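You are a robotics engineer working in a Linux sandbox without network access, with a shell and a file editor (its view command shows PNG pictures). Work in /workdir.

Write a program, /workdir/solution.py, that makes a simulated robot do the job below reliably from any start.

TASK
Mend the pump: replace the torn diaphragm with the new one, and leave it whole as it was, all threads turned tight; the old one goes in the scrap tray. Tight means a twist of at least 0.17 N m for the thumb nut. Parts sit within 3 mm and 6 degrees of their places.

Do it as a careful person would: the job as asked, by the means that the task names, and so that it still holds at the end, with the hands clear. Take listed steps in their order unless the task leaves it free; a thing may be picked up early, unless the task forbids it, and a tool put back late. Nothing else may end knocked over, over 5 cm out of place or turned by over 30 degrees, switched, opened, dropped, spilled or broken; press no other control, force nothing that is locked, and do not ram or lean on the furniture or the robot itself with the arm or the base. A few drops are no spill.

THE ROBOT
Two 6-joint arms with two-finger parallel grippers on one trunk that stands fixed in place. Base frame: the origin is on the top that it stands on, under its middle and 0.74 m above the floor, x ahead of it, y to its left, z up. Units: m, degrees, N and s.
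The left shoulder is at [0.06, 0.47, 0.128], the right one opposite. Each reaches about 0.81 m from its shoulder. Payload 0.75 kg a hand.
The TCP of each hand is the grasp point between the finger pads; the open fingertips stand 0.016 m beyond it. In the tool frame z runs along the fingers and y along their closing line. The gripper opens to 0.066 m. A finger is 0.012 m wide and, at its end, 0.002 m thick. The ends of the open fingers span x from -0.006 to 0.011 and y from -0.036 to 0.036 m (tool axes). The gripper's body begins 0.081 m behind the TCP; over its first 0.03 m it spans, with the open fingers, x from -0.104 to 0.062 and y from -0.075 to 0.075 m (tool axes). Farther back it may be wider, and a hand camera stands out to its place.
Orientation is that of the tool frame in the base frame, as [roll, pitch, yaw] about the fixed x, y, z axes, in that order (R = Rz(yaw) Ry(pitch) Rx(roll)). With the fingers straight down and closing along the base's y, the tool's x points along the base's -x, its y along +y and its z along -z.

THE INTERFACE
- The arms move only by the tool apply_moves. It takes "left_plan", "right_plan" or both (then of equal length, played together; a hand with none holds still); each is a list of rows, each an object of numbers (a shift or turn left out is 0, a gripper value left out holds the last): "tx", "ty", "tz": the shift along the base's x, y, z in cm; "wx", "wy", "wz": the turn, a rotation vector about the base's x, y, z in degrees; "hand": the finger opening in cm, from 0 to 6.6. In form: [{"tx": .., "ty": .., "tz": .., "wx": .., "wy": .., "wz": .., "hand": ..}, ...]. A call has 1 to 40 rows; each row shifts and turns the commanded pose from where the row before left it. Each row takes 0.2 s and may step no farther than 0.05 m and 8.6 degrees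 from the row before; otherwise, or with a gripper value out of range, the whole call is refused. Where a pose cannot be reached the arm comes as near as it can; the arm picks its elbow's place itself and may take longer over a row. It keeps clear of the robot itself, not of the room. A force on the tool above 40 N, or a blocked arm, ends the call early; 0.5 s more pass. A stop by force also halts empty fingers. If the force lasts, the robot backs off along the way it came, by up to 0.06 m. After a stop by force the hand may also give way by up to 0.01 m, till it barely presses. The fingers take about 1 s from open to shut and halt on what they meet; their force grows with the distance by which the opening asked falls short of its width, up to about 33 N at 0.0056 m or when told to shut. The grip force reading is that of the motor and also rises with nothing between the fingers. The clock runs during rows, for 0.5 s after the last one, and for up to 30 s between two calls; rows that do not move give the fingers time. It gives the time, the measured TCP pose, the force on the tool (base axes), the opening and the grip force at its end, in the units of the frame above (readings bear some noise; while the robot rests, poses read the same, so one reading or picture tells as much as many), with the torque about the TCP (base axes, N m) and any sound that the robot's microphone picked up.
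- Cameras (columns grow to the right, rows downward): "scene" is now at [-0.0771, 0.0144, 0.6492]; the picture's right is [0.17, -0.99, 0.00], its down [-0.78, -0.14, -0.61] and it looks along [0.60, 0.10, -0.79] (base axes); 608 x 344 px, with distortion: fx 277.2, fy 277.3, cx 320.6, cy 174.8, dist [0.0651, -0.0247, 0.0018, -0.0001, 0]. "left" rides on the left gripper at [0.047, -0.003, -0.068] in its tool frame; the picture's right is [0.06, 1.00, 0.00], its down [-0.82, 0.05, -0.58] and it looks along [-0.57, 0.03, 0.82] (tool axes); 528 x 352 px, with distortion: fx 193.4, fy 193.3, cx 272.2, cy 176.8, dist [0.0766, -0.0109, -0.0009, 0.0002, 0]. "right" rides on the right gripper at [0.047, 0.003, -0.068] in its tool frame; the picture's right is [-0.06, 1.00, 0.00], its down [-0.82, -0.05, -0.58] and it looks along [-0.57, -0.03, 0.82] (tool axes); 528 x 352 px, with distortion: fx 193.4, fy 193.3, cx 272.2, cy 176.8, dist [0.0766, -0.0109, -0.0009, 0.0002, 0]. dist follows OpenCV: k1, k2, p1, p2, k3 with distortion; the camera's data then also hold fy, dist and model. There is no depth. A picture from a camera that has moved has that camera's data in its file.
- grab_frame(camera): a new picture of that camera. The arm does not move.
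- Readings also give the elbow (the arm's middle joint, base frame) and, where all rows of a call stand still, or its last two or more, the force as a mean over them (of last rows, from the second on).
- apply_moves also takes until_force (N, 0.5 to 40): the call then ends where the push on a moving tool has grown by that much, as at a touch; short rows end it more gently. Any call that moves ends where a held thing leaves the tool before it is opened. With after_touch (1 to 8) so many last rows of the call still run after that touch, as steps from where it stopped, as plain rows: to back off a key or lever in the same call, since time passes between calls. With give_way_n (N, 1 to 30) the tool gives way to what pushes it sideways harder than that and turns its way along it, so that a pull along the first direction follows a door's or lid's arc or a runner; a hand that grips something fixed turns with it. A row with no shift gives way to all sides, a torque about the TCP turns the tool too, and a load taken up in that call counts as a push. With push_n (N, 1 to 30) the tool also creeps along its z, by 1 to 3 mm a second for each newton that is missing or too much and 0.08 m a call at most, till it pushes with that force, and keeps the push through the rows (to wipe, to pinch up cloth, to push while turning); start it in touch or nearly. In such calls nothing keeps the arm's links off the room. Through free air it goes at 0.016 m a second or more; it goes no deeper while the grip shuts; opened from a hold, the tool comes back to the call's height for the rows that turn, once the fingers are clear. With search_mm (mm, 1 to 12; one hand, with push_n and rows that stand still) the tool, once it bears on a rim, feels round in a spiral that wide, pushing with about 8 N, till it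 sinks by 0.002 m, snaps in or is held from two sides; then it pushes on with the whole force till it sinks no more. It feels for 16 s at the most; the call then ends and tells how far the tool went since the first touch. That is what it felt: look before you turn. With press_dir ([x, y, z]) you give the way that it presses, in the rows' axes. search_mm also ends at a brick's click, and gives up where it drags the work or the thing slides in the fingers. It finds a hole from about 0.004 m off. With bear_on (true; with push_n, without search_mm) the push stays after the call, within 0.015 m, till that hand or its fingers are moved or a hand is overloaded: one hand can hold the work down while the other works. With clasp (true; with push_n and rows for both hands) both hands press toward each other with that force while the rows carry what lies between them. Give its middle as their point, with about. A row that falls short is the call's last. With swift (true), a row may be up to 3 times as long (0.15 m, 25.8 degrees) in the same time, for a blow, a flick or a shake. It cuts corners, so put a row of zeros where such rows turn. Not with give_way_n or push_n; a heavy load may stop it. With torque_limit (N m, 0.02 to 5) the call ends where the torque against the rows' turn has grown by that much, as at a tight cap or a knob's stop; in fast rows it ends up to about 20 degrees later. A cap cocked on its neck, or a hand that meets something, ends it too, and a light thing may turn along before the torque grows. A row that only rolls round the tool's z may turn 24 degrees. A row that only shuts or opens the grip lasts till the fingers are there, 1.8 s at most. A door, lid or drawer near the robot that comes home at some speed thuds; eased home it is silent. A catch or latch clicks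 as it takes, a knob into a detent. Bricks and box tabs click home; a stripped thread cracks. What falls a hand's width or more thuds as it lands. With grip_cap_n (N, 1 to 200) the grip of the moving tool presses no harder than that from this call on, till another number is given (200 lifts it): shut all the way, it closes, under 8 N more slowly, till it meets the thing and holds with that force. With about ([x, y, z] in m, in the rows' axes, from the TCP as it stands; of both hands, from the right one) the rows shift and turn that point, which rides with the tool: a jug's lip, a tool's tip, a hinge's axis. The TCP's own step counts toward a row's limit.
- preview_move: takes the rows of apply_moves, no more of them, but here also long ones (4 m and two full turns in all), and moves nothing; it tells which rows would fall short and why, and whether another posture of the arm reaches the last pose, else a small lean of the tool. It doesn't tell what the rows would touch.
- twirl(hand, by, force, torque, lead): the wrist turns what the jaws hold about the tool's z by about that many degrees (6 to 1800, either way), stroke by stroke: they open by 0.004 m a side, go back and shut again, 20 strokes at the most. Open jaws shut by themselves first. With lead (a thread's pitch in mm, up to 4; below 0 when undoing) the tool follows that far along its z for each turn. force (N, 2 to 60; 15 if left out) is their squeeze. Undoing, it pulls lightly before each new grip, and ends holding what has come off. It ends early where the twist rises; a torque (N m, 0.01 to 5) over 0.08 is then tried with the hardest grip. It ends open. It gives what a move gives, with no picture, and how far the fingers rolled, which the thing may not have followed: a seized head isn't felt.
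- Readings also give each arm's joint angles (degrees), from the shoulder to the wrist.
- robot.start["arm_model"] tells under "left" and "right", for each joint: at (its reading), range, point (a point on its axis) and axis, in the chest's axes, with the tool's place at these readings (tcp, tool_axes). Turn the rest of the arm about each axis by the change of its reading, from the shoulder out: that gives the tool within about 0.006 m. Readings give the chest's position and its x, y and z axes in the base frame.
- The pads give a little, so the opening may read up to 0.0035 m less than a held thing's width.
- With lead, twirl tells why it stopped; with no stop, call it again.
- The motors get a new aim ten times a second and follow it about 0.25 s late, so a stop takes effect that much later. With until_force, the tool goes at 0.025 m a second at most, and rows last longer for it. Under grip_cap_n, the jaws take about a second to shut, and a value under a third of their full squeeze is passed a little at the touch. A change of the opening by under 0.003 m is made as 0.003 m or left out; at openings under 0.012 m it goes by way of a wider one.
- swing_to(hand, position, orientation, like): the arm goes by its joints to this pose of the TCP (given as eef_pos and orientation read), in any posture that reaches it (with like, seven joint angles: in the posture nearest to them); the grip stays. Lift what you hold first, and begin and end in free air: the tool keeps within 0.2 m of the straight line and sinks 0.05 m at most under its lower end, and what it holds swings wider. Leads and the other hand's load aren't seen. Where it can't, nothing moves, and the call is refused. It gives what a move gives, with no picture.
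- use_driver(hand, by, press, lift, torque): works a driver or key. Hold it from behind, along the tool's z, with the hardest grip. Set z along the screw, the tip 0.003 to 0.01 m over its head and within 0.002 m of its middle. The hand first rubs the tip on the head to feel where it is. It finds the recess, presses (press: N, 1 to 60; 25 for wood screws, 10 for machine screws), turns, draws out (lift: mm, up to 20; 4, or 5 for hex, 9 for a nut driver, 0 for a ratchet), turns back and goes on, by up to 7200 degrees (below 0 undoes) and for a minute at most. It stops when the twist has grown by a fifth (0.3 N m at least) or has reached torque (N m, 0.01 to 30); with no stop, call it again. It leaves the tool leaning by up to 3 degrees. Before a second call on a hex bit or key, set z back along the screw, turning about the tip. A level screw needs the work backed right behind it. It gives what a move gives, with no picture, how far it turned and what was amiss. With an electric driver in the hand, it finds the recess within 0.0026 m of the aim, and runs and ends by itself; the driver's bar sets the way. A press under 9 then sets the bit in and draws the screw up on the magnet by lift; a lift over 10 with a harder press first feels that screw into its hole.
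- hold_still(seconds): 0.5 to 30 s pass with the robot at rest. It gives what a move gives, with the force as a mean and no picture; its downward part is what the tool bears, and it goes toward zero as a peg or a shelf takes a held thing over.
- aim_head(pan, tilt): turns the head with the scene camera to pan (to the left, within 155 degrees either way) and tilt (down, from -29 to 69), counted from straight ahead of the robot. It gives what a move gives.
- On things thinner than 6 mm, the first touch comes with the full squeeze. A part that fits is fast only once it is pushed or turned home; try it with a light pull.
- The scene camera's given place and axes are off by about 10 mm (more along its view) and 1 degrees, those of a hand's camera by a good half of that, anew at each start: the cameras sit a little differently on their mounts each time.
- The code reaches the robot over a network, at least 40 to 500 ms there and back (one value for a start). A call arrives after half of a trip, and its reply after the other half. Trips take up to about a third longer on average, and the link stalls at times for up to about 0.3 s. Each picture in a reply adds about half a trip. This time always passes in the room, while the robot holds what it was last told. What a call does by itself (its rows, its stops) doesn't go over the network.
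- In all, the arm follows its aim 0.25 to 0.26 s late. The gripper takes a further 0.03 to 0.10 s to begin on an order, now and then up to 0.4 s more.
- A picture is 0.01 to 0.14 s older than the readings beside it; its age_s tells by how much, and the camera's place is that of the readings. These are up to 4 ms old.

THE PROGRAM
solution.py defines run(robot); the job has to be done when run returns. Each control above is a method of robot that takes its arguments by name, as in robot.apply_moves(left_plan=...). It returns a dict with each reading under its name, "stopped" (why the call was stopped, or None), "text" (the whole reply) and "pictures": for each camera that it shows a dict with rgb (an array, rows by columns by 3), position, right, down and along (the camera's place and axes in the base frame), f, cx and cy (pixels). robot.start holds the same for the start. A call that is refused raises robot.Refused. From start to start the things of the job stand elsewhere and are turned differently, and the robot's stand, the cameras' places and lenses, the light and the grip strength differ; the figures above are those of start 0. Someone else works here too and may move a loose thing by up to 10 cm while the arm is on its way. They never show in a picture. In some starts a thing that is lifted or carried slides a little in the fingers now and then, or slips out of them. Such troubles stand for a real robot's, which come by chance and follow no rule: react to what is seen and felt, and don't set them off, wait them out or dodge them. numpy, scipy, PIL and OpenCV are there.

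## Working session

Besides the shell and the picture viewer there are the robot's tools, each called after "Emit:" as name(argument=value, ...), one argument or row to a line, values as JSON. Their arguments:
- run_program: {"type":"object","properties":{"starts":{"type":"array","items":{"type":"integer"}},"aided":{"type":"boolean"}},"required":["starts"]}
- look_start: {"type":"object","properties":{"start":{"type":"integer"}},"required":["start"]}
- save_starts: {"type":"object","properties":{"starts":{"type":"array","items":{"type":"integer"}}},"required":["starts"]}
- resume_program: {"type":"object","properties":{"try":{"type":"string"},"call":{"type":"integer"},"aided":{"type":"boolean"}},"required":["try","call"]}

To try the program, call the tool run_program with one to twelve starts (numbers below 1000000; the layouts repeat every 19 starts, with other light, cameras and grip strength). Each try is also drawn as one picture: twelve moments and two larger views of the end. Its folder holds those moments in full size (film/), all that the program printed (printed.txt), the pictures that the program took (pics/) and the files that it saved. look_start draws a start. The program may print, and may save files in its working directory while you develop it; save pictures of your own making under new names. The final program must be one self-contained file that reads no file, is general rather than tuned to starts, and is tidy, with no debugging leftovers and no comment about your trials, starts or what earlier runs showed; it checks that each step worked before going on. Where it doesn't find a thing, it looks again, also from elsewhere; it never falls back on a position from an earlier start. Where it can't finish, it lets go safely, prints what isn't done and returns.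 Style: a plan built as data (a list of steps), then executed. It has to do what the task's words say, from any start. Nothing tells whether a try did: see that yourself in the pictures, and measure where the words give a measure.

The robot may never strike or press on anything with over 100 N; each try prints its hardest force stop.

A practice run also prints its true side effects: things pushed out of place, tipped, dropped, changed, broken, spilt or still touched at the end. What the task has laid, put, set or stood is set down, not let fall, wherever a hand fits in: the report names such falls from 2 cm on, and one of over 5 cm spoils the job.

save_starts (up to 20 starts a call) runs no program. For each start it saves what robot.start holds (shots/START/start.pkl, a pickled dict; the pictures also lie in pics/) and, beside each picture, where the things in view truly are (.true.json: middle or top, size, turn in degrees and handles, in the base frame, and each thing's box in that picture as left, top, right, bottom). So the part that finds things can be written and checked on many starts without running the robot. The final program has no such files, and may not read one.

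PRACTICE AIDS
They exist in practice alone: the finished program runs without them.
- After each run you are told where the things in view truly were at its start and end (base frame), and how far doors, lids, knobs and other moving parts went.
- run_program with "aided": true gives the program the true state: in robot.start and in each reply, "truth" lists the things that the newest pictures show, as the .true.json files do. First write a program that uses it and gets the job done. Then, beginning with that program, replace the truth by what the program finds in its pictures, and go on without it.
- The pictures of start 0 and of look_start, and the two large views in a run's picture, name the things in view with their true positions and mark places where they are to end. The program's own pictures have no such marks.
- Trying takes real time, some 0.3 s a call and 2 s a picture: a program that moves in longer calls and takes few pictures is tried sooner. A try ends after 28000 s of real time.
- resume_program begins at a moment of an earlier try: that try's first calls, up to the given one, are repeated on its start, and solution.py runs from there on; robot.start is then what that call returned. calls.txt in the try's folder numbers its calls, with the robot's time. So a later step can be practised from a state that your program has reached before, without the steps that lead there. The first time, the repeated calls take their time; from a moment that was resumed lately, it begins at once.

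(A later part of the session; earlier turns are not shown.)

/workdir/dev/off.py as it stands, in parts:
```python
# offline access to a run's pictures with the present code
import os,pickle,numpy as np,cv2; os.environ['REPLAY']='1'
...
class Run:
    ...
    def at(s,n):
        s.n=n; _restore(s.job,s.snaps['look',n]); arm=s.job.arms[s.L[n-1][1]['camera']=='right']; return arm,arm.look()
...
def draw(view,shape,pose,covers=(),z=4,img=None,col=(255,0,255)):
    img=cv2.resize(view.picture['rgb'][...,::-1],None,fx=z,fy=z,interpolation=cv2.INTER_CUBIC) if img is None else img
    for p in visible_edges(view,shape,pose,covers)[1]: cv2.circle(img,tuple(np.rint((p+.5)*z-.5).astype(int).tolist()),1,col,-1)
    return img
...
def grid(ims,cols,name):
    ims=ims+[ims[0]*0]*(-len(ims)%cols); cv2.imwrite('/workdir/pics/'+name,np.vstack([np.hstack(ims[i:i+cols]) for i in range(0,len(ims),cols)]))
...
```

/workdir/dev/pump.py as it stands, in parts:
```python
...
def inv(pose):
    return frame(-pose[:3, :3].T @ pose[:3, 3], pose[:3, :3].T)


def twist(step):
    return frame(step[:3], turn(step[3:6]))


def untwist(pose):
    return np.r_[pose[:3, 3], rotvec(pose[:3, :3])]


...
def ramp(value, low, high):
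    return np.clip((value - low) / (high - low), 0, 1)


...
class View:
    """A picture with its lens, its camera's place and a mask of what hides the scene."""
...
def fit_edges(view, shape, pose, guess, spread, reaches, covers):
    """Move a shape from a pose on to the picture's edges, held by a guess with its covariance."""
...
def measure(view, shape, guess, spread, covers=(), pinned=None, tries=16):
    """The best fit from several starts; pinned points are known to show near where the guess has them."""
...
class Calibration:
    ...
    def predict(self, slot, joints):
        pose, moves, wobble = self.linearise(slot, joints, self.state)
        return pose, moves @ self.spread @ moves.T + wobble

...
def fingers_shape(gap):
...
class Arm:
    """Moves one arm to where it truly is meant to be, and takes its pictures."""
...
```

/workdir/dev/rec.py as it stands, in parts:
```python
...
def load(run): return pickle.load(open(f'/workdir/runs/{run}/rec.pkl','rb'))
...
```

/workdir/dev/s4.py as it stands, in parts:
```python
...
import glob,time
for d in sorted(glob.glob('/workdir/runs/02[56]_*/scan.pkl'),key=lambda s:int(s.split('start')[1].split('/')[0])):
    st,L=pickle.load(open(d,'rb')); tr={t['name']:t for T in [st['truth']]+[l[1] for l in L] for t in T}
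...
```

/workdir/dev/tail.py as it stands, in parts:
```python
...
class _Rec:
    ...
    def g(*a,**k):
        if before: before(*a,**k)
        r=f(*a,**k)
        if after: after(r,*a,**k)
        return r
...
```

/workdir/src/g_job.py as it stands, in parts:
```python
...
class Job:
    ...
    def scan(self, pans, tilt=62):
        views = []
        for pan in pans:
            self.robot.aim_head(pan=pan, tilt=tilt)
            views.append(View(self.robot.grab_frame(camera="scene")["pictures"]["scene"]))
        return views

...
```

```bash
cd /workdir; grep -n "STEP" runs/029_start7/trace.txt; awk '/STEP put the head back/{f=1} f' runs/029_start7/trace.txt | cut -c1-170
```

```text
1:   0 STEP find the leaflet, to keep clear of it
3:  10 STEP find the pump, the tray and the new diaphragm
16:  20 STEP measure the pump
34:  38 STEP take the first nut off
74: 153 STEP take the second nut off
124: 302 STEP take the head off
143: 341 STEP put the torn diaphragm in the scrap tray
194: 416 STEP fit the new diaphragm
231: 468 STEP put the head back
285: 548 STEP put the first nut on
322: 589 STEP run the first nut down
346: 680 STEP put the second nut on
383: 717 STEP run the second nut down
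415: 845 STEP tighten the first nut
429: 871 STEP tighten the second nut
442: 898 STEP take the hands clear
 468 STEP put the head back
 468 > fit head
 468 > fetch head right
 468 > take_up head right
 468 > sight right head
 468     route right [array([ 86., -70., 210.]), array([ 422., -190.,  210.]), array([ 422., -190.,  110.])]
 472       search 0.98 [ 430.4 -190.3    1.3] y30.0 l0.0 0.26 [ 521.9 -289.3    1.3] y-110.0 l0.0
 472       fit#45 q1.00 [ 0.1  0.3 -0.9 -0.   0.2  0.2]
 472     track head [ 430.4 -190.1    0.5] y30.2 l0.1 [5.52, 4.93]
 472     route right [array([ 432., -184.,   72.])]
 476       fit#46 q1.00 [ 0.3  0.2  0.2 -0.   0.2  0. ]
 476     track head [ 430.6 -189.8    0.6] y30.2 l0.2 [5.56, 4.81]
 477     settle [ 0.1  0.1 -0.2  0.2 -0.   0.1]
 484     lower [ 0.4 -0.1 -0.7  0.  -0.2 -0. ] F[-0.1  0.4  0.8]
 484     settle [ 0.4 -0.1 -0.7  0.  -0.2 -0. ]
 485       fit#47 q0.98 [-0.  -0.3  0.1  0.   0.2  0. ]
 485     track head [ 430.7 -189.9    0.6] y30.2 l0.3 [5.55, 4.59]
 485 > close_on right head
 489       fit#48 q0.96 [-1.   0.1  0.2  0.   0.4  0. ]
 489     grip [ 3.1  0.1 26.  -0.3  0.6 -0. ] gap 0.0533 world [ 429.4 -191.6   35.1] y30.2 l1.2
 489     route right [array([ 432., -185.,  210.]), array([ 86., -71., 210.]), array([ 86., -71., 196.])]
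 493       fit#49 q0.95 [-0.  -0.   0.1 -0.1  0.1 -0. ]
 493     grip [ 3.1  0.  25.9 -0.2  0.6  0. ] gap 0.0533 world [ 90.3 -80.1 169.9] y89.6 l0.5
 493       fit#50 q0.89 [-0.3  0.2 -0.1  0.   0.  -0. ]
 500     settle [-0.3 -0.5 -1.4  0.  -0.  -0.4]
 501       fit#51 q0.95 [ 0. -0. -0. -0.  0. -0.]
 501     grip [ 3.1  0.  26.  -0.2  0.7  0. ] gap 0.0533 world [ 90.3 -77.8 152.5] y89.1 l0.1
 501       fit#52 q0.82 [-0.   0.2 -0.1  0.   0.  -0. ]
 507     settle [-0.1 -0.9 -1.1  0.1 -0.2  0.2]
 509     lower [ 0.3 -0.7  1.4 -0.3 -0.1 -0.3] F[ 0.7  6.4 -1.5]
 512     lower [ 0.4 -0.7 28.9 -0.  -0.1 -0.2] F[-0.2 -0.2  9.3]
 513       fit#53 q0.94 [-0.  -0.   0.  -0.   0.1  0.1]
 513     grip [ 3.2  0.  25.9 -0.2  0.8 -0. ] gap 0.0533 world [ 91.  -78.  135.9] y89.4 l0.2
 515       fit#54 q0.94 [ 0.  -0.   0.  -0.1  0.  -0. ]
 515     grip [ 3.2 -0.  25.9 -0.1  0.8 -0. ] gap 0.0533 world [ 91.2 -78.9 165.7] y89.4 l0.3
 515 > recover
 515 > fit head
 515 > fetch head right
 515     route right [array([ 86., -71., 196.])]
 517       fit#55 q0.94 [ 0.  0. -0.  0. -0. -0.]
 517     grip [ 3.2  0.  26.  -0.2  0.8 -0. ] gap 0.0533 world [ 90.7 -78.7 168.9] y89.6 l0.2
 517       fit#56 q0.95 [-0.1 -0.2 -0.1 -0.   0.   0. ]
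 524     settle [-0.1  0.3  0.1  0.6 -0.1  0. ]
 525       fit#57 q0.95 [-0. -0.  0. -0.  0. -0.]
 525     grip [ 3.2 -0.  25.9 -0.2  0.9 -0. ] gap 0.0533 world [ 90.5 -76.7 154.1] y89.5 l0.7
 525       fit#58 q0.98 [ 0.1  0.2 -0.1  0.  -0.   0. ]
 530     settle [ 0.4  0.2  0.9  0.2 -0.  -0.1]
 533     lower [ 0.2 -0.1  0.4  0.1 -0.  -0.1] F[-0.3  0.2  1. ]
 543     lower [-0.2 -0.   4.3  0.2 -0.  -0.2] F[ 0.1  0.8 10.8]
 544       fit#59 q0.89 [-0.1  0.   0.   0.   0.6  0. ]
 544     grip [ 3.3  0.  25.9 -0.2  1.4 -0. ] gap 0.0533 world [ 90.4 -77.3 111.3] y89.4 l0.3
 547 > check_seat head
 548       fit#60 q0.90 [-0.   0.3  0.2  0.   0.  -0. ]
 548       fit#61 q0.90 [-0.3  0.2  0.6 -0.2  0.7 -0.2]
 548 STEP put the first nut on
 548 > fit first nut
 548 > fetch first nut right
 548 > take_up first nut right
 548 > sight right first nut
 548     route right [array([ 86., -70., 191.]), array([ 122., -245.,  140.]), array([ 122., -245.,  110.])]
 552       search 0.93 [ 128.6 -240.    -0.7] y0.0 l0.0 0.51 [ 130.1 -144.    -0.7] y0.0 l0.0
 552       fit#62 q0.73 [ 1.9  0.6 -0.3 -0.   0.  -0. ]
 552     track first nut [ 130.4 -239.4   -0.7] y0.0 l0.0 None
 552     route right [array([ 128., -234.,   64.])]
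 556       fit#63 q0.82 [ 0.1  0.1 -0.2 -0.   0.  -0. ]
 556     track first nut [ 130.5 -239.3   -0.7] y0.0 l0.0 None
 557     settle [-0.4 -0.1  0.2  0.2  0.1  0.3]
 562     lower [-0.1  0.8  0.5  0.1  0.1 -0. ] F[-0.2  0.3  1.3]
 562     settle [-0.1  0.8  0.5  0.1  0.1 -0. ]
 563       fit#64 q0.94 [ 0.   0.6  1.4 -0.   0.  -0. ]
 563     track first nut [ 130.4 -239.1   -0.1] y0.0 l0.0 None
 563 > close_on right first nut
 567       fit#65 q0.97 [ 0.3  0.4  0.5  0.1 -0.1  0. ]
 567     grip [ 1.9 -0.  19.2  0.1 -0.3 59.9] gap 0.0229 world [ 130.5 -236.7   41. ] y-0.3 l0.5
 567     route right [array([ 129., -231.,  210.]), array([105., -91., 210.]), array([105., -91., 189.])]
 571       fit#66 q0.97 [-0.  -0.   0.3  0.2 -0.1  0. ]
 571     grip [ 2.  -0.  18.9 -0.  -0.5 59.9] gap 0.0229 world [107.4 -95.  168.6] y29.9 l0.1
 571       fit#67 q0.92 [ 0.2  0.2 -0.   0.  -0.   0. ]
 577     settle [-0.1  0.   0.   0.4 -0.1  0. ]
 578       fit#68 q0.95 [ 0. -0.  0. -0. -0. -0.]
 578     grip [ 2.  -0.  18.9 -0.  -0.5 59.9] gap 0.0229 world [108.8 -95.5 153.7] y29.6 l0.5
 578       fit#69 q0.93 [ 0.4  0.2 -0.1 -0.  -0.1  0. ]
 578     settle [-0.1  0.   0.1  0.4 -0.1  0. ]
 581     lower [-0.1  0.1  0.4 -0.  -0.1  0.1] F[ 0.1 -1.3  7.7]
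 584     lower [ 0.2  0.9 -0.2  0.5 -0.2 -0. ] F[ 0.4  2.9 11.5]
 585       fit#70 q0.44 [ 0.2  0.5  0.4 -0.3  0.2 -0. ]
 585       fit#71 q0.97 [-0.4 -0.7 11.   0.2 -0.1  0. ]
 585     grip [ 2.9 -0.  14.8 -0.1 -0.7 59.9] gap 0.0226 world [109.3 -95.4 143.5] y29.6 l0.9
 588 > check_seat first nut
 589       fit#72 q0.94 [ 0.   0.4 -0.1  0.1 -0.   0. ]
 589       fit#73 q0.94 [-0.2  0.  -0.4 -0.   0.3 -0. ]
 589 STEP run the first nut down
 589 > run_down first nut
 589     route right [array([104., -88., 210.]), array([104., -89., 210.]), array([105., -92., 191.])]
 595       fit#74 q0.89 [ 0.2  0.1 -0.1  0.1  0.  -0. ]
 596     settle [ 0.   0.2 -0.5 -0.2  0.1  0. ]
 602     lower [-0.1 -0.4  0.7 -0.  -0.1  0.1] F[-0.3  0.8  2.1]
 602     settle [-0.1 -0.4  0.7 -0.  -0.1  0.1]
 605     settle [-0.2 -0.1 -0.8  0.2  0.1 -0.1]
 608     roll -140 Mz 0.03 gap 0.0226 True
 614     settle [ 0.1 -0.2 -0.7  0.3 -0.1 -0.2]
 617     roll -140 Mz 0.02 gap 0.0231 True
 622     settle [-0.2  0.2 -1.  -0.2 -0.2 -0.1]
 625     roll -140 Mz 0.07 gap 0.0231 True
 632     settle [ 0.1  0.3  0.4  0.4  0.1 -0. ]
 635     roll -140 Mz 0.03 gap 0.0224 True
 639     settle [ 0.1 -0.3 -0.   0.4  0.1  0. ]
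 642     roll -140 Mz 0.07 gap 0.0229 True
 651     settle [ 0.2  0.   0.2  0.5 -0.1  0. ]
 654     roll -140 Mz 0.01 gap 0.0234 True
 662     settle [ 0.5 -0.1 -0.6  0.2 -0.   0. ]
 665     roll -140 Mz 0.06 gap 0.0234 True
 674     settle [-0.9 -0.5 -0.2  0.   0.   0.1]
 677    STOPPED apply_moves stopped in row 9 (right hand): the torque grew by the amount asked; the commanded pose is now the measured one
 677     roll -38 Mz -0.14 gap 0.0226 False
 680 STEP put the second nut on
 680 > fit second nut
 680 > fetch second nut right
 680 > take_up second nut right
 680 > sight right second nut
 680     route right [array([105., -91., 210.]), array([ 274., -142.,  210.]), array([ 274., -142.,  110.])]
 684       search 0.94 [ 281.1 -139.5   -2.8] y0.0 l0.0 0.16 [ 339.6 -129.    -2.8] y0.0 l0.0
 684       fit#75 q0.74 [ 0.4  1.1  0.  -0.   0.   0. ]
 684     track second nut [ 281.5 -138.4   -2.7] y-0.0 l0.0 None
 684     route right [array([ 280., -132.,   62.])]
 688       fit#76 q0.86 [-0.1 -0.1  0.6  0.  -0.  -0. ]
 688     track second nut [ 281.4 -138.4   -2.6] y-0.0 l0.0 None
 690     settle [-0.3  0.6 -0.8 -0.   0.   0. ]
 695     lower [0.4 0.3 0.5 0.1 0.  0.3] F[0.3 0.2 2.7]
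 695     settle [0.4 0.3 0.5 0.1 0.  0.3]
 696       fit#77 q0.68 [ 0.1  0.2  1.8  0.   0.  -0. ]
 696     track second nut [ 281.6 -138.1   -1.9] y0.0 l0.0 None
 696 > close_on right second nut
 700       fit#78 q0.72 [-0.3 -0.5  0.7  0.2 -0.   0. ]
 700     grip [ 2.7  0.  18.6 -0.  -0.1 60.2] gap 0.0224 world [ 280.1 -139.3   35.9] y-0.0 l0.3
 700     route right [array([ 279., -133.,  210.]), array([ 71., -56., 210.]), array([ 70., -56., 189.])]
 704       fit#79 q0.87 [-0.1 -0.3  0.7  0.1 -0.1  0. ]
 704     grip [ 3.  -0.1 17.9 -0.1 -0.3 60.2] gap 0.0224 world [ 73.5 -57.8 170. ] y-60.3 l0.4
 704       fit#80 q0.84 [ 0.2 -0.2 -0.2 -0.1 -0.   0. ]
 705     settle [ 0.3  0.2 -0.9  0.  -0.  -0. ]
 706       fit#81 q1.00 [-0.2 -0.2  0.6  0.1 -0.   0. ]
 706     grip [ 3.3 -0.  17.3 -0.2 -0.3 60.2] gap 0.0224 world [ 72.4 -57.4 153. ] y-60.5 l0.2
 706       fit#82 q0.81 [ 0.1 -0.1 -0.2 -0.  -0.  -0. ]
 706     settle [ 0.   0.2 -0.3  0.  -0.1 -0. ]
 709     lower [-0.   0.3  0.3 -0.1 -0.1  0. ] F[ 1.3 -2.5  7.4]
 712     lower [ 0.   0.3  0.6  0.4 -0.1  0. ] F[-0.1 -1.5 11.6]
 713       fit#83 q0.53 [ 0.4  0.8  1.1 -0.3  0.1 -0. ]
 713       fit#84 q1.00 [-0.2 -0.2 10.8  0.1 -0.1 -0. ]
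 713     grip [ 3.6  0.  13.5 -0.2 -0.4 60.2] gap 0.0224 world [ 72.2 -57.2 143.7] y-60.4 l0.5
 716 > check_seat second nut
 717       fit#85 q0.86 [ 0.1 -0.1 -0.1 -0.1 -0.   0. ]
 717       fit#86 q0.86 [0.2 0.2 0.  0.  0.4 0. ]
 717 STEP run the second nut down
 717 > run_down second nut
 717     route right [array([ 71., -54., 210.]), array([ 71., -54., 210.]), array([ 68., -55., 191.])]
 723       fit#87 q0.84 [ 0.1 -0.1  0.1  0.  -0.   0. ]
 724     settle [ 0.7  0.1  0.   0.3 -0.2  0. ]
 731     lower [-0.5 -0.3 -0.6  0.2  0.2  0. ] F[-0.5  0.9  1.4]
 731     settle [-0.5 -0.3 -0.6  0.2  0.2  0. ]
 737     settle [-0.5  0.1 -1.1  0.3 -0.   0. ]
 740     roll -139 Mz 0.02 gap 0.0229 True
 744     settle [ 0.2  0.1 -0.5  0.4  0.   0.1]
 747     roll -139 Mz 0.05 gap 0.0231 True
 751     settle [ 0.1 -0.2 -0.2  0.3 -0.2 -0.2]
 754     roll -139 Mz -0.01 gap 0.0231 True
 759     settle [ 0.2  0.   0.7  0.3  0.1 -0.2]
 762     roll -139 Mz 0.05 gap 0.0229 True
 768     settle [ 0.1  0.1 -0.6  0.   0.2 -0.1]
 771     roll -139 Mz 0.03 gap 0.0226 True
 777     settle [ 0.3 -0.3  0.6 -0.2  0.1 -0. ]
 780     roll -139 Mz 0.02 gap 0.0226 True
 789     settle [ 0.2 -0.1  1.  -0.1  0.1  0.1]
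 792     roll -139 Mz 0.05 gap 0.0224 True
 801     settle [-0.2 -0.3 -1.  -0.6  0.1 -0. ]
 804     roll -139 Mz 0.05 gap 0.0226 True
 812     settle [ 0.1 -0.1  0.2  0.3 -0.2 -0.1]
 815     roll -139 Mz 0.04 gap 0.0226 True
 820     settle [ 0.2 -0.1  0.3  0.4 -0.1 -0.2]
 823     roll -139 Mz 0.02 gap 0.0226 True
 827     settle [ 0.3 -0.   0.2  0.4  0.1 -0. ]
 830     roll -139 Mz 0.02 gap 0.0224 True
 839     settle [-0.1  0.4  0.2 -0.1  0.2  0. ]
 842    STOPPED apply_moves stopped in row 8 (right hand): the torque grew by the amount asked; the commanded pose is now the measured one
 842     roll -97 Mz -0.1 gap 0.0224 False
 845 STEP tighten the first nut
 845 > tighten first nut
 845     route right [array([ 62., -54., 210.]), array([103., -90., 210.]), array([103., -90., 191.])]
 851       fit#88 q0.91 [ 0.  -0.   0.2  0.  -0.   0. ]
 854     settle [ 0.2 -0.3  0.7  0.  -0.1  0.1]
 859     lower [ 0.2 -0.4  0.8  0.2 -0.1  0.1] F[-0.5  0.1  1.2]
 859     settle [ 0.2 -0.4  0.8  0.2 -0.1  0.1]
 860     settle [ 0.2 -0.1  0.3  0.3 -0.1 -0.1]
 861     roll 25 Mz 0.02 gap 0.0424 True
 864     roll 21 Mz 0.23 gap 0.0226 True
 865     roll 20 Mz 0.28 gap 0.0226 True
 870 > check_seat first nut
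 871       fit#89 q0.93 [ 0.1  0.1  0.1  0.  -0.   0. ]
 871       fit#90 q0.89 [ 0.1 -0.1 -0.6  0.2  0.3  0. ]
 871 STEP tighten the second nut
 871 > tighten second nut
 871     route right [array([104., -91., 210.]), array([ 69., -53., 210.]), array([ 69., -53., 191.])]
 877       fit#91 q0.86 [-0.1 -0.   0.1  0.  -0.  -0. ]
 879     settle [ 0.4 -0.1 -0.1  0.3 -0.  -0.1]
 884     lower [-0.1 -0.7  0.2 -0.2 -0.  -0.1] F[-0.1  0.4  1.4]
 884     settle [-0.1 -0.7  0.2 -0.2 -0.  -0.1]
 888     settle [ 0.   0.1  0.6  0.3 -0.   0.2]
 889     roll -24 Mz 0.05 gap 0.0416 True
 892     roll -27 Mz 0.33 gap 0.0221 True
 897 > check_seat second nut
 898       fit#92 q0.83 [-0.3  0.1  0.1  0.1  0.   0. ]
 898       fit#93 q0.85 [-0.  -0.1 -1.3 -0.   0.2 -0. ]
 898 STEP take the hands clear
 898     route right [array([ 302., -465.,  335.])]
```

```bash
cd /workdir; grep -n "STEP" runs/029_start1/trace.txt; awk '/STEP put the torn/{f=1} f' runs/029_start1/trace.txt | cut -c1-170 | head -70
```

```text
1:   0 STEP find the leaflet, to keep clear of it
3:  10 STEP find the pump, the tray and the new diaphragm
16:  20 STEP measure the pump
34:  37 STEP take the first nut off
76: 156 STEP take the second nut off
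116: 295 STEP take the head off
135: 333 STEP put the torn diaphragm in the scrap tray
159: 379 STEP fit the new diaphragm
 333 STEP put the torn diaphragm in the scrap tray
 333 > scrap torn diaphragm
 333 > fetch torn diaphragm left
 333 > take_off torn diaphragm
 333     route left [array([364., 447., 140.]), array([157.,  91., 189.]), array([157.,  91., 189.]), array([157.,  91., 189.])]
 340       fit#21 q0.88 [-0.1  0.  -0.4 -0.   0.  -0. ]
 342     settle [ 0.3  0.4 -0.4  0.  -0.   0.2]
 357     lower [-0.1  0.5  0.7 -0.   0.  -0. ] F[ 0.2 -0.1  1.9]
 357     settle [-0.1  0.5  0.7 -0.   0.  -0. ]
 358       fit#22 q0.80 [-0.6 -0.2 -0.1 -0.1  0.  -0.1]
 358 > close_on left torn diaphragm
 362       fit#23 q0.88 [ 0.1  0.3  0.3 -0.   0.  -0.1]
 362     grip [  1.4   0.1  19.3   0.   -0.2 -90. ] gap 0.0535 world [145.5  93.9 165.5] y44.2 l0.2
 362     route left [array([157.,  94., 210.]), array([124., 136., 210.]), array([124., 136., 200.])]
 366       fit#24 q0.86 [ 0.   0.1  0.1 -0.2  0.  -0.2]
 366     grip [  1.5   0.1  19.2   0.2  -0.3 -89.8] gap 0.0535 world [112.7 136.9 180.8] y59.8 l0.3
 366       search 0.96 [173. 272.   0.] y15.0 l0.0
 366     route left [array([124., 136., 210.]), array([182., 273., 210.]), array([182., 273.,  73.])]
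 370       fit#25 q0.84 [-0.   0.1  0.2  0.   0.2  0.2]
 370     grip [  1.6   0.1  19.    0.3  -0.1 -89.9] gap 0.0535 world [171.7 272.7  52.5] y15.2 l0.4
 370 > set_down left
 375     lower [ 0.8 -0.7 11.7 -0.2  0.1 -0.3] F[-0.7 -0.4 11.1]
 379       fit#26 q0.91 [ 0.9 -0.  -1.   0.1  0.   0.1]
 379     track torn diaphragm [174.7 271.3   3.2] y14.7 l0.0 [2.34, 0.05]
 379 STEP fit the new diaphragm
 379 > fit new diaphragm
 379 > fetch new diaphragm left
 379 > take_up new diaphragm left
 379 > sight right new diaphragm
 379     route left [array([302., 480., 335.])]
 380     route right [array([ 267., -136.,  110.])]
 382       fit#27 q0.79 [-5.5 -4.1 -4.2 -0.   0.4  1.1]
 383       search 1.01 [ 268.  -127.5    0. ] y60.0 l0.0 0.59 [236.5 -34.5   0. ] y60.0 l0.0
 383       fit#28 q0.98 [ 2.1  0.4 -5.4  0.3  0.3  0.8]
 383     track new diaphragm [ 269.9 -124.9   -0.8] y150.8 l0.0 [0.03, 0.55]
 383     route right [array([ 270., -124.,   59.])]
 387       fit#29 q0.99 [ 0.  -0.2 -0.5  0.4 -0.1 -0. ]
 387     track new diaphragm [ 270.6 -126.1   -1. ] y150.9 l0.0 [0.07, 0.74]
 392     settle [-0.1 -0.1 -1.1  0.3 -0.2 -0.1]
 395     lower [-0.1  0.9  5.4  0.4 -0.   0. ] F[-0.7 -1.3  9.7]
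 395 > recover
 398 > fit new diaphragm
 398 > fetch new diaphragm left
 398 > take_up new diaphragm left
 398 > sight right new diaphragm
 398     route right [array([ 265., -134.,  105.])]
 400       search 1.01 [ 270.6 -126.1   -1. ] y60.0 l0.0 0.59 [234.6 -24.1  -1. ] y60.0 l0.0
 400       fit#30 q0.99 [-0.5  0.1 -0.3  0.1  0.   0.7]
 400     track new diaphragm [ 270.3 -126.5   -1.1] y150.7 l0.0 [0.05, 0.66]
 400     route right [array([ 270., -125.,   58.])]
 404       fit#31 q1.00 [0.5 0.3 0.3 0.2 0.  0.1]
 404     track new diaphragm [ 270.7 -125.3   -1.3] y150.9 l0.1 [0.06, 0.67]
 406     settle [ 0.8 -0.4  0.3  0.  -0.1  0.1]
 410     lower [0.  1.4 5.7 0.1 0.  0.4] F[-1.1 -2.2 19.5]
 410 > recover
 413 > fit new diaphragm
 413 > fetch new diaphragm left
 413 > take_up new diaphragm left
 413 > sight right new diaphragm
 413     route right [array([ 264., -134.,  106.])]
 415       search 1.01 [ 270.7 -125.3   -1.3] y60.0 l0.0 0.61 [234.7 -33.8  -1.3] y60.0 l0.0
 415       fit#32 q0.98 [ 0.   0.   0.1  0.1 -0.   1. ]
 415     track new diaphragm [ 270.7 -125.3   -1.2] y150.9 l0.0 [0.04, 0.72]
 415     route right [array([ 270., -124.,   58.])]
 419       fit#33 q0.99 [ 0.  -0.1  0.   0.2 -0.1  0.1]
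 419     track new diaphragm [ 270.8 -125.4   -1.2] y150.9 l0.0 [0.07, 0.82]
 422     settle [-0.7 -0.3 -0.5 -0.1  0.1  0. ]
 425     lower [-0.5  0.3  5.6  0.1  0.1 -0.1] F[-0.9 -0.9 13.3]
 425 > recover
 428 > fit new diaphragm
```

View /workdir/runs/029_start7/film.png

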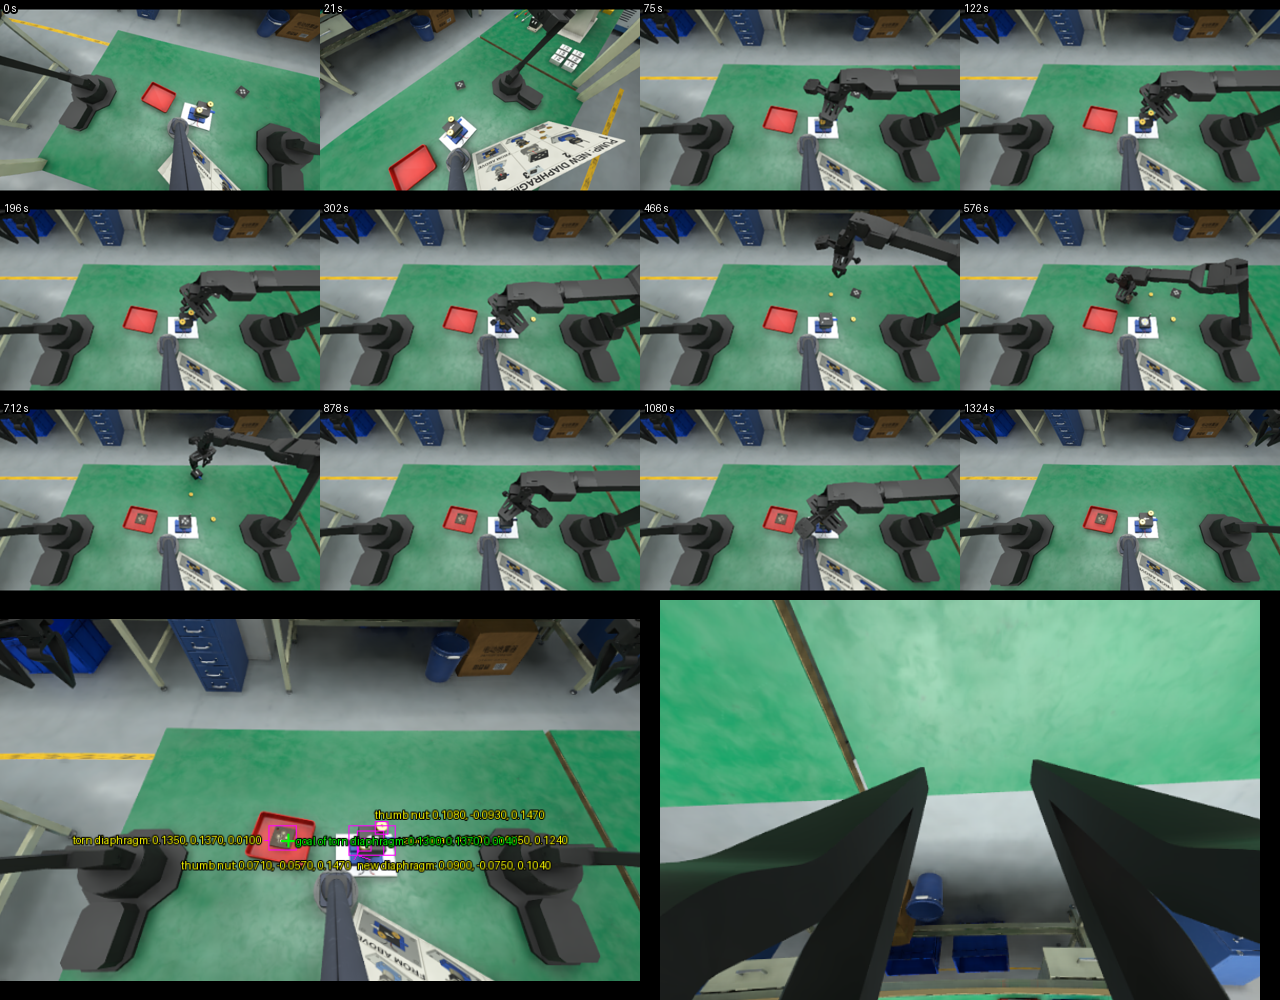

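```bash
cd /workdir/dev; grep -h -m1 "fit#0" ../runs/02[89]*/trace.txt; grep -h -A1 "route right" ../runs/029_start7/trace.txt | head -0; cat > t7.py <<'E'
from off import *
ims=[]
for run,n in (('029_start1',382),('029_start1',22),('028_start0',338)):
    r=Run(run); arm,view=r.at(n); v=View(view.picture); S=fingers_shape(arm.gap)
    guess,spread=arm.calibration.predict(None,arm.joints)
    img=draw(v,S,guess,z=2,col=(0,0,255))
    f=measure(v,S,guess,spread,tries=40); ims.append(draw(v,S,f.pose,z=2,img=img))
    res=[]
    ch=np.random.default_rng(1)
    for k in range(100):
        st=guess@twist(np.linalg.cholesky(spread)@ch.normal(size=6)); g=fit_edges(v,S,st,guess,spread,(8,6,4,3,2,1.5,1.5),())
        res.append((round(g.quality,2),(untwist(inv(guess)@g.pose)*np.r_[[1e3]*3,[57.3]*3]).round(1).tolist()))
    print(run,n,arm.gap); [print('  ',x) for x in sorted(res,reverse=True)[:30:3]]
grid(ims,2,'m1.png')
E
python t7.py
```

```text
  22       fit#0 q0.97 [-1.1  0.4  1.2  0.6 -0.4 -0.1]
  22       fit#0 q0.87 [-7.4 -2.8  8.2  0.3 -0.   0.2]
  22       fit#0 q0.96 [ 0.4  2.9 -6.2 -0.1 -0.3 -0.6]
029_start1 382 0.0661
   (np.float64(1.0), [-8.2, -7.3, 3.4, 0.0, 0.1, -0.3])
   (np.float64(1.0), [-8.2, -7.3, 3.3, 0.0, 0.1, -0.3])
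   (np.float64(0.79), [-5.5, -4.1, -4.2, -0.0, 0.4, 1.1])
   (np.float64(0.79), [-5.5, -4.1, -4.2, 0.0, 0.4, 1.1])
   (np.float64(0.78), [-5.5, -4.1, -4.2, -0.0, 0.4, 1.1])
   (np.float64(0.48), [0.1, -0.5, -13.8, 0.2, -0.0, -0.3])
   (np.float64(0.47), [-1.5, -1.8, -10.6, 0.2, 0.0, -0.3])
   (np.float64(0.47), [-2.8, -2.7, -8.2, 0.2, 0.1, -0.1])
   (np.float64(0.46), [0.1, -0.5, -13.7, 0.2, -0.1, -0.5])
   (np.float64(0.46), [-3.7, -3.4, -6.4, 0.2, 0.1, -0.1])
029_start1 22 0.0661
   (np.float64(0.87), [-7.4, -2.8, 8.2, 0.3, -0.0, 0.2])
   (np.float64(0.87), [-7.4, -2.8, 8.2, 0.3, -0.0, 0.1])
   (np.float64(0.61), [-4.1, -0.4, -3.7, 0.3, -0.0, -0.1])
   (np.float64(0.57), [-3.6, -5.4, -0.5, 0.2, -0.1, -0.2])
   (np.float64(0.56), [-3.5, -5.4, -0.6, 0.2, -0.0, -0.2])
   (np.float64(0.54), [-8.3, -2.9, 1.8, 0.2, 0.1, -0.0])
   (np.float64(0.48), [-3.3, -0.5, 1.8, 0.2, 0.1, -0.1])
   (np.float64(0.46), [-4.3, -0.1, -1.1, -0.5, -0.2, 0.8])
   (np.float64(0.45), [-4.3, -0.1, -1.1, -0.5, -0.2, 0.8])
   (np.float64(0.44), [-4.3, -0.1, -1.2, -0.4, -0.2, 0.7])
028_start0 338 0.0661
   (np.float64(1.0), [-0.1, 2.2, -1.1, -0.0, -0.0, -0.0])
   (np.float64(1.0), [-0.1, 2.2, -1.1, -0.0, -0.0, -0.0])
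   (np.float64(1.0), [-0.1, 2.2, -1.1, -0.0, -0.0, -0.0])
   (np.float64(1.0), [-0.1, 2.2, -1.1, -0.0, -0.0, -0.0])
   (np.float64(1.0), [-0.1, 2.2, -1.1, -0.0, -0.0, -0.0])
   (np.float64(1.0), [-0.1, 2.2, -1.1, -0.0, -0.0, -0.0])
   (np.float64(1.0), [-0.1, 2.2, -1.1, -0.0, -0.0, -0.0])
   (np.float64(1.0), [-0.1, 2.2, -1.1, -0.0, -0.0, -0.0])
   (np.float64(1.0), [-0.1, 2.2, -1.1, -0.0, -0.0, -0.0])
   (np.float64(1.0), [-0.1, 2.2, -1.1, -0.0, -0.0, -0.0])
```

View /workdir/pics/m1.png

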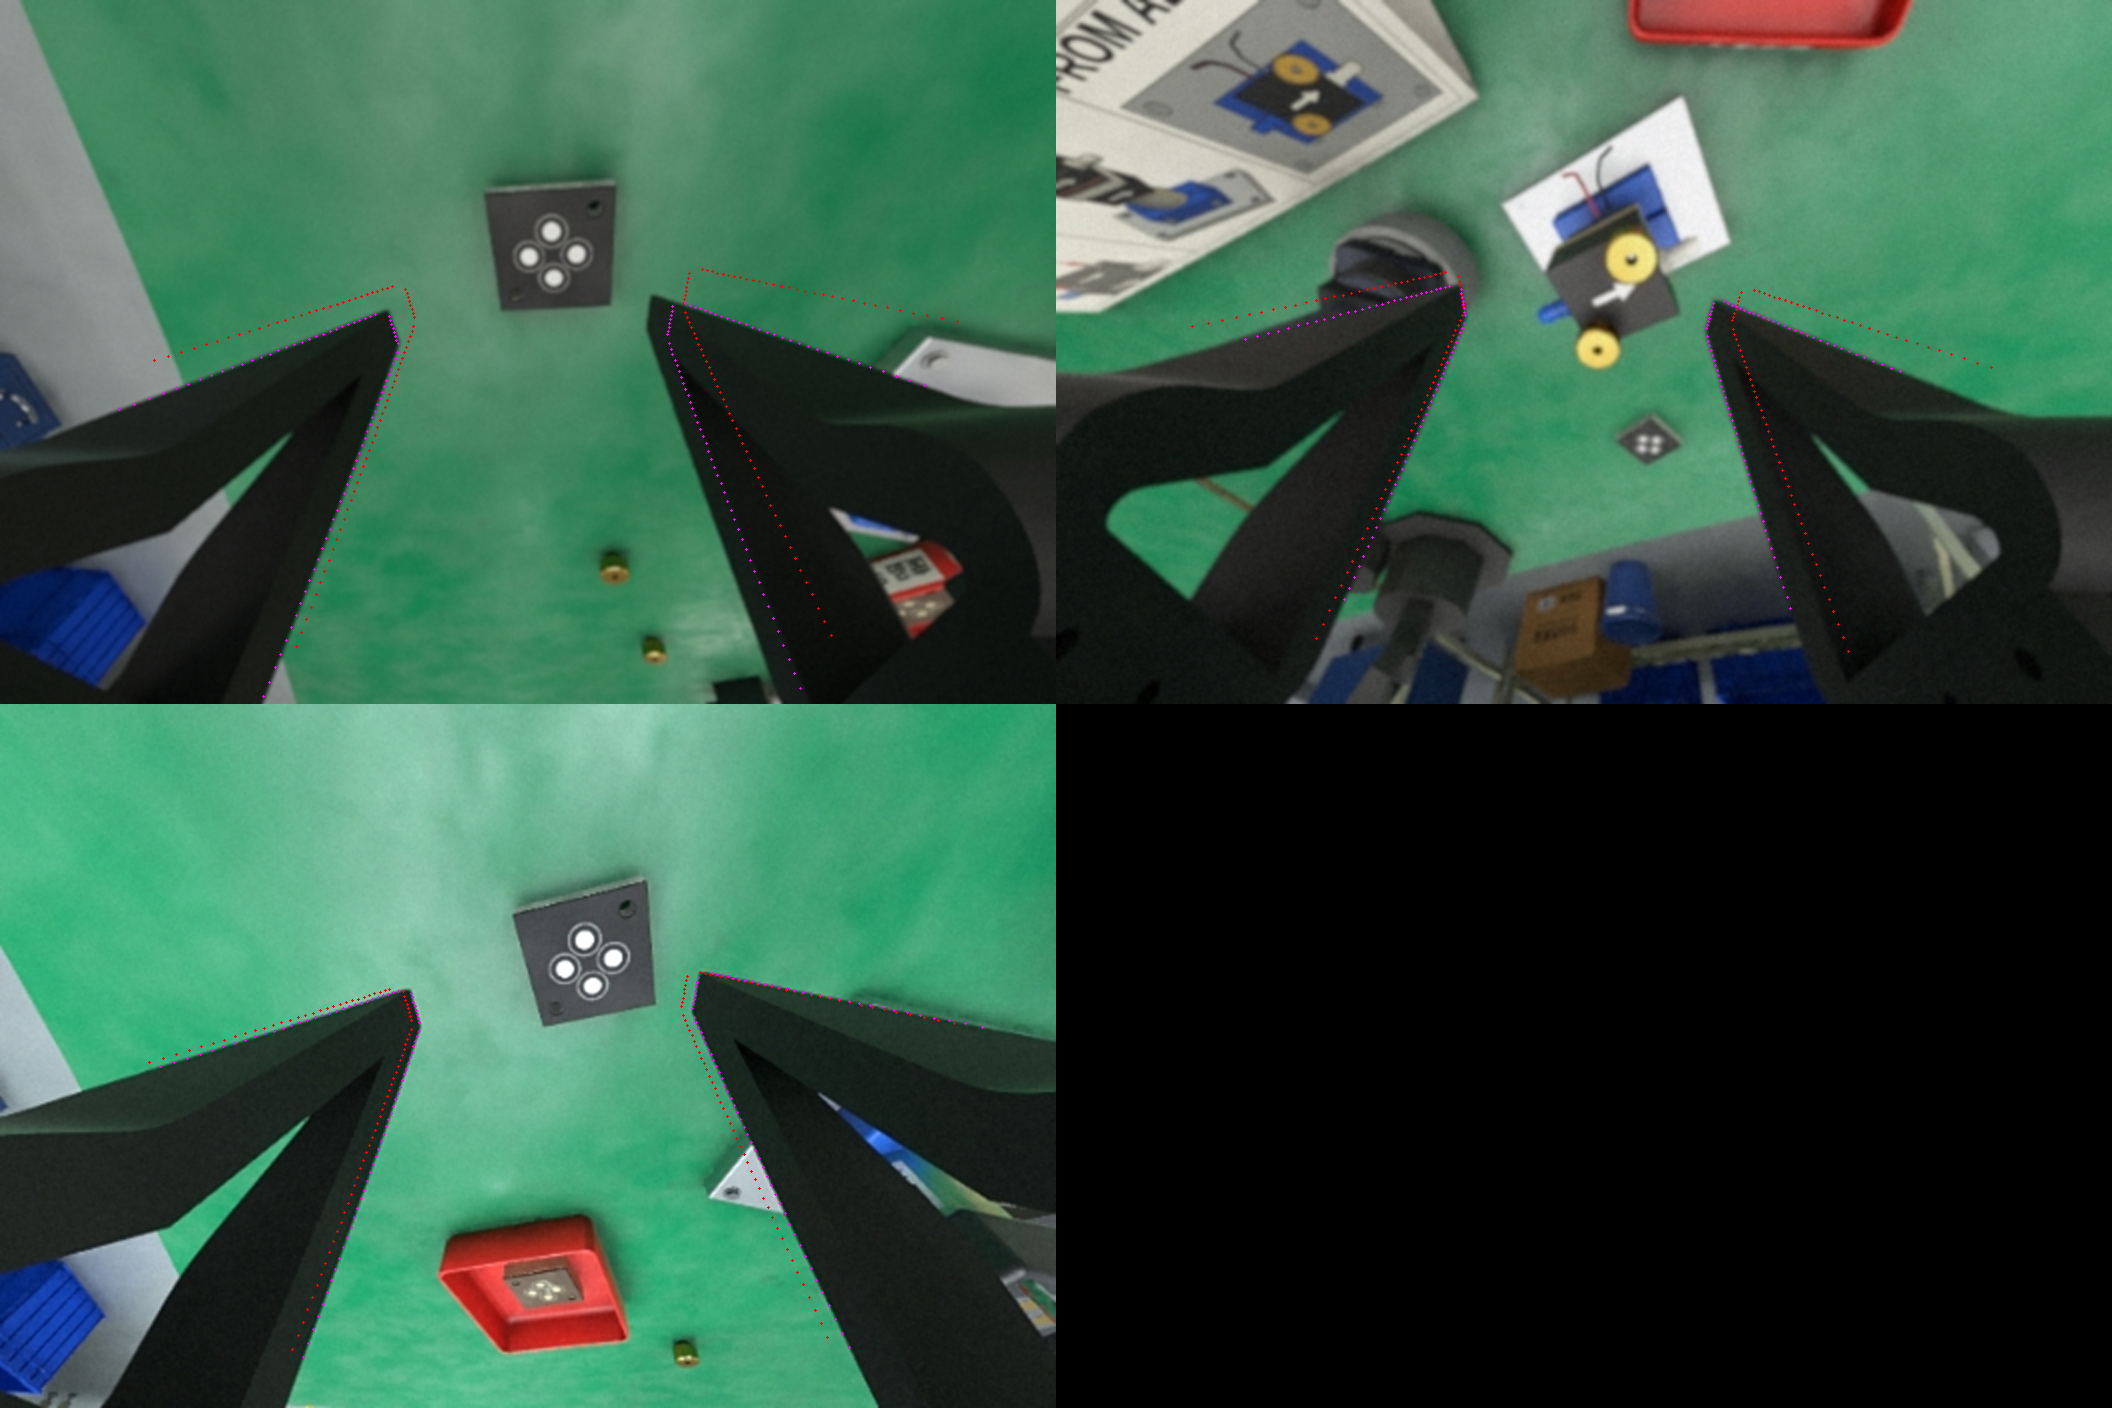

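```bash
cd /workdir/dev; cat > t8.py <<'E'
from off import *
import glob,time
cases=[]
for d in sorted(glob.glob('/workdir/runs/02[56]_*/scan.pkl'),key=lambda s:int(s.split('start')[1].split('/')[0])):
    st,L=pickle.load(open(d,'rb'))
    class R: start=st
    for side in ('left','right'): cases.append((d.split('/')[3][4:]+side[0],Arm(R,side),st['pictures'][side]))
for run,n in (('029_start1',382),('029_start1',22),('028_start0',338),('029_start7',22)):
    r=Run(run); arm,view=r.at(n); cases.append((run,arm,view.picture))
for name,arm,pic in cases:
    v=View(pic); S=fingers_shape(arm.gap); guess,spread=arm.calibration.predict(None,arm.joints)
    c=View(pic); b=c.image.max(2); lo=np.percentile(b[250:],30); c.image=cv2.GaussianBlur(np.repeat(ramp(b,lo+25,lo+60)[...,None]*100,3,2).astype(np.float32),(0,0),1.0)
    out=[]
    for img,reaches in ((v,(8,6,4,3,2,1.5,1.5)),(v,(24,16,10,6,4,2,1.5)),(c,(24,16,10,6,4,2,1.5))):
        ch=np.random.default_rng(1); res=[]
        for k in range(20):
            st=guess@twist(np.linalg.cholesky(spread)@ch.normal(size=6)*(k>0)); g=fit_edges(img,S,st,guess,spread,reaches,())
            g=fit_edges(v,S,g.pose,guess,spread,(3,2,1.5),())
            res.append((g.quality,untwist(inv(guess)@g.pose)[:3]*1e3))
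        out.append(res)
    best=max(sum(out,[]),key=lambda x:x[0])
    print(name,'lo %.0f'%lo,'%.2f'%best[0],best[1],[sum(np.linalg.norm(x[1]-best[1])<1 for x in res) for res in out],'next %.2f'%max([x[0] for x in sum(out,[]) if np.linalg.norm(x[1]-best[1])>1.5],default=0))
E
python t8.py | sed 's/np.int64//g'
```

```text
start0l lo 34 0.99 [-1.1  0.4  1.1] [(7), (18), (20)] next 0.73
start0r lo 36 0.99 [-0.1  2.2 -1.1] [(12), (18), (19)] next 0.56
start1l lo 31 1.00 [-7.4 -2.8  8.1] [(1), (14), (14)] next 0.76
start1r lo 24 0.96 [-8.3 -7.2  3.4] [(0), (13), (11)] next 0.63
start2l lo 30 1.00 [-2.7  3.8  6.4] [(3), (16), (16)] next 0.85
start2r lo 29 0.99 [-0.9  5.3 -5.4] [(2), (14), (17)] next 0.71
start3l lo 29 0.97 [ 1.5 -4.3 -1.9] [(1), (16), (18)] next 0.76
start3r lo 31 0.99 [  3.9   0.7 -10.4] [(4), (18), (20)] next 0.73
start5l lo 29 0.96 [-7.6 -3.7  6.4] [(0), (12), (13)] next 0.72
start5r lo 26 0.99 [  4.5  -2.  -11.4] [(0), (13), (16)] next 0.69
start6l lo 32 1.00 [1.8 0.2 5.6] [(4), (19), (19)] next 0.76
start6r lo 20 1.00 [-6.4  2.9  6.7] [(2), (16), (16)] next 0.82
start7l lo 30 0.99 [ 3.1  3.1 -6.6] [(6), (17), (18)] next 0.66
start7r lo 36 1.00 [ 0.4  2.9 -6.2] [(8), (17), (19)] next 0.80
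start8l lo 23 0.99 [-2.8 -3.   9.8] [(1), (15), (15)] next 0.88
start8r lo 34 1.00 [-6.2 -2.2  1.5] [(2), (14), (17)] next 0.70
start9l lo 40 1.00 [1.8 1.5 0.5] [(9), (17), (19)] next 0.69
start9r lo 35 1.00 [ 0.4  1.9 -1.9] [(12), (18), (19)] next 0.56
start10l lo 22 1.00 [-6.7  5.   8.2] [(1), (14), (15)] next 0.84
start10r lo 23 0.99 [ 2.  -0.2 -6.7] [(8), (17), (19)] next 0.87
start11l lo 20 1.00 [ 0.  -2.5 10.4] [(1), (19), (19)] next 0.89
start11r lo 25 0.99 [-3.8  0.6 -3.3] [(8), (17), (19)] next 0.67
start12l lo 30 1.00 [-5.6  0.6  3.4] [(4), (17), (18)] next 0.81
start12r lo 30 1.00 [ 4.6  0.8 -4. ] [(3), (18), (19)] next 0.76
start13l lo 24 1.00 [-1.   2.2 -5.5] [(8), (17), (19)] next 0.55
start13r lo 24 0.99 [ 2.4 -8.2  2.1] [(2), (13), (14)] next 0.77
start14l lo 28 0.99 [ 6.3  7.4 -9. ] [(0), (6), (14)] next 0.66
start14r lo 35 0.99 [ 4.5 -8.6 -5.7] [(0), (11), (13)] next 0.73
start15l lo 37 1.00 [-0.6 -2.  -2.4] [(7), (18), (20)] next 0.69
start15r lo 34 1.00 [-7.3  5.   1.7] [(1), (13), (15)] next 0.75
start16l lo 29 1.00 [-8.4  1.8  4.2] [(0), (15), (18)] next 0.75
start16r lo 33 1.00 [-1.3  0.5  3.5] [(10), (18), (19)] next 0.81
start17l lo 25 1.00 [ 8.3 -0.9  3.8] [(1), (8), (9)] next 0.74
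start17r lo 31 0.99 [  4.1  -1.3 -11.1] [(1), (16), (18)] next 0.67
start18l lo 33 0.99 [-6.6  5.2  0.7] [(1), (11), (16)] next 0.73
start18r lo 39 1.00 [ 2.6 -0.7 -2.1] [(5), (18), (19)] next 0.74
start23l lo 33 1.00 [ 0.5 -2.8  0.4] [(6), (19), (19)] next 0.86
start23r lo 30 0.98 [-6.2  4.9  2.2] [(2), (11), (14)] next 0.62
029_start1 lo 25 1.00 [-8.2 -7.3  3.4] [(1), (8), (10)] next 0.79
029_start1 lo 23 0.88 [-7.4 -2.8  8.2] [(1), (12), (14)] next 0.61
028_start0 lo 37 1.00 [-0.1  2.2 -1.1] [(12), (17), (19)] next 0.74
029_start7 lo 30 0.95 [ 0.4  2.9 -6.2] [(5), (11), (13)] next 0.73
```

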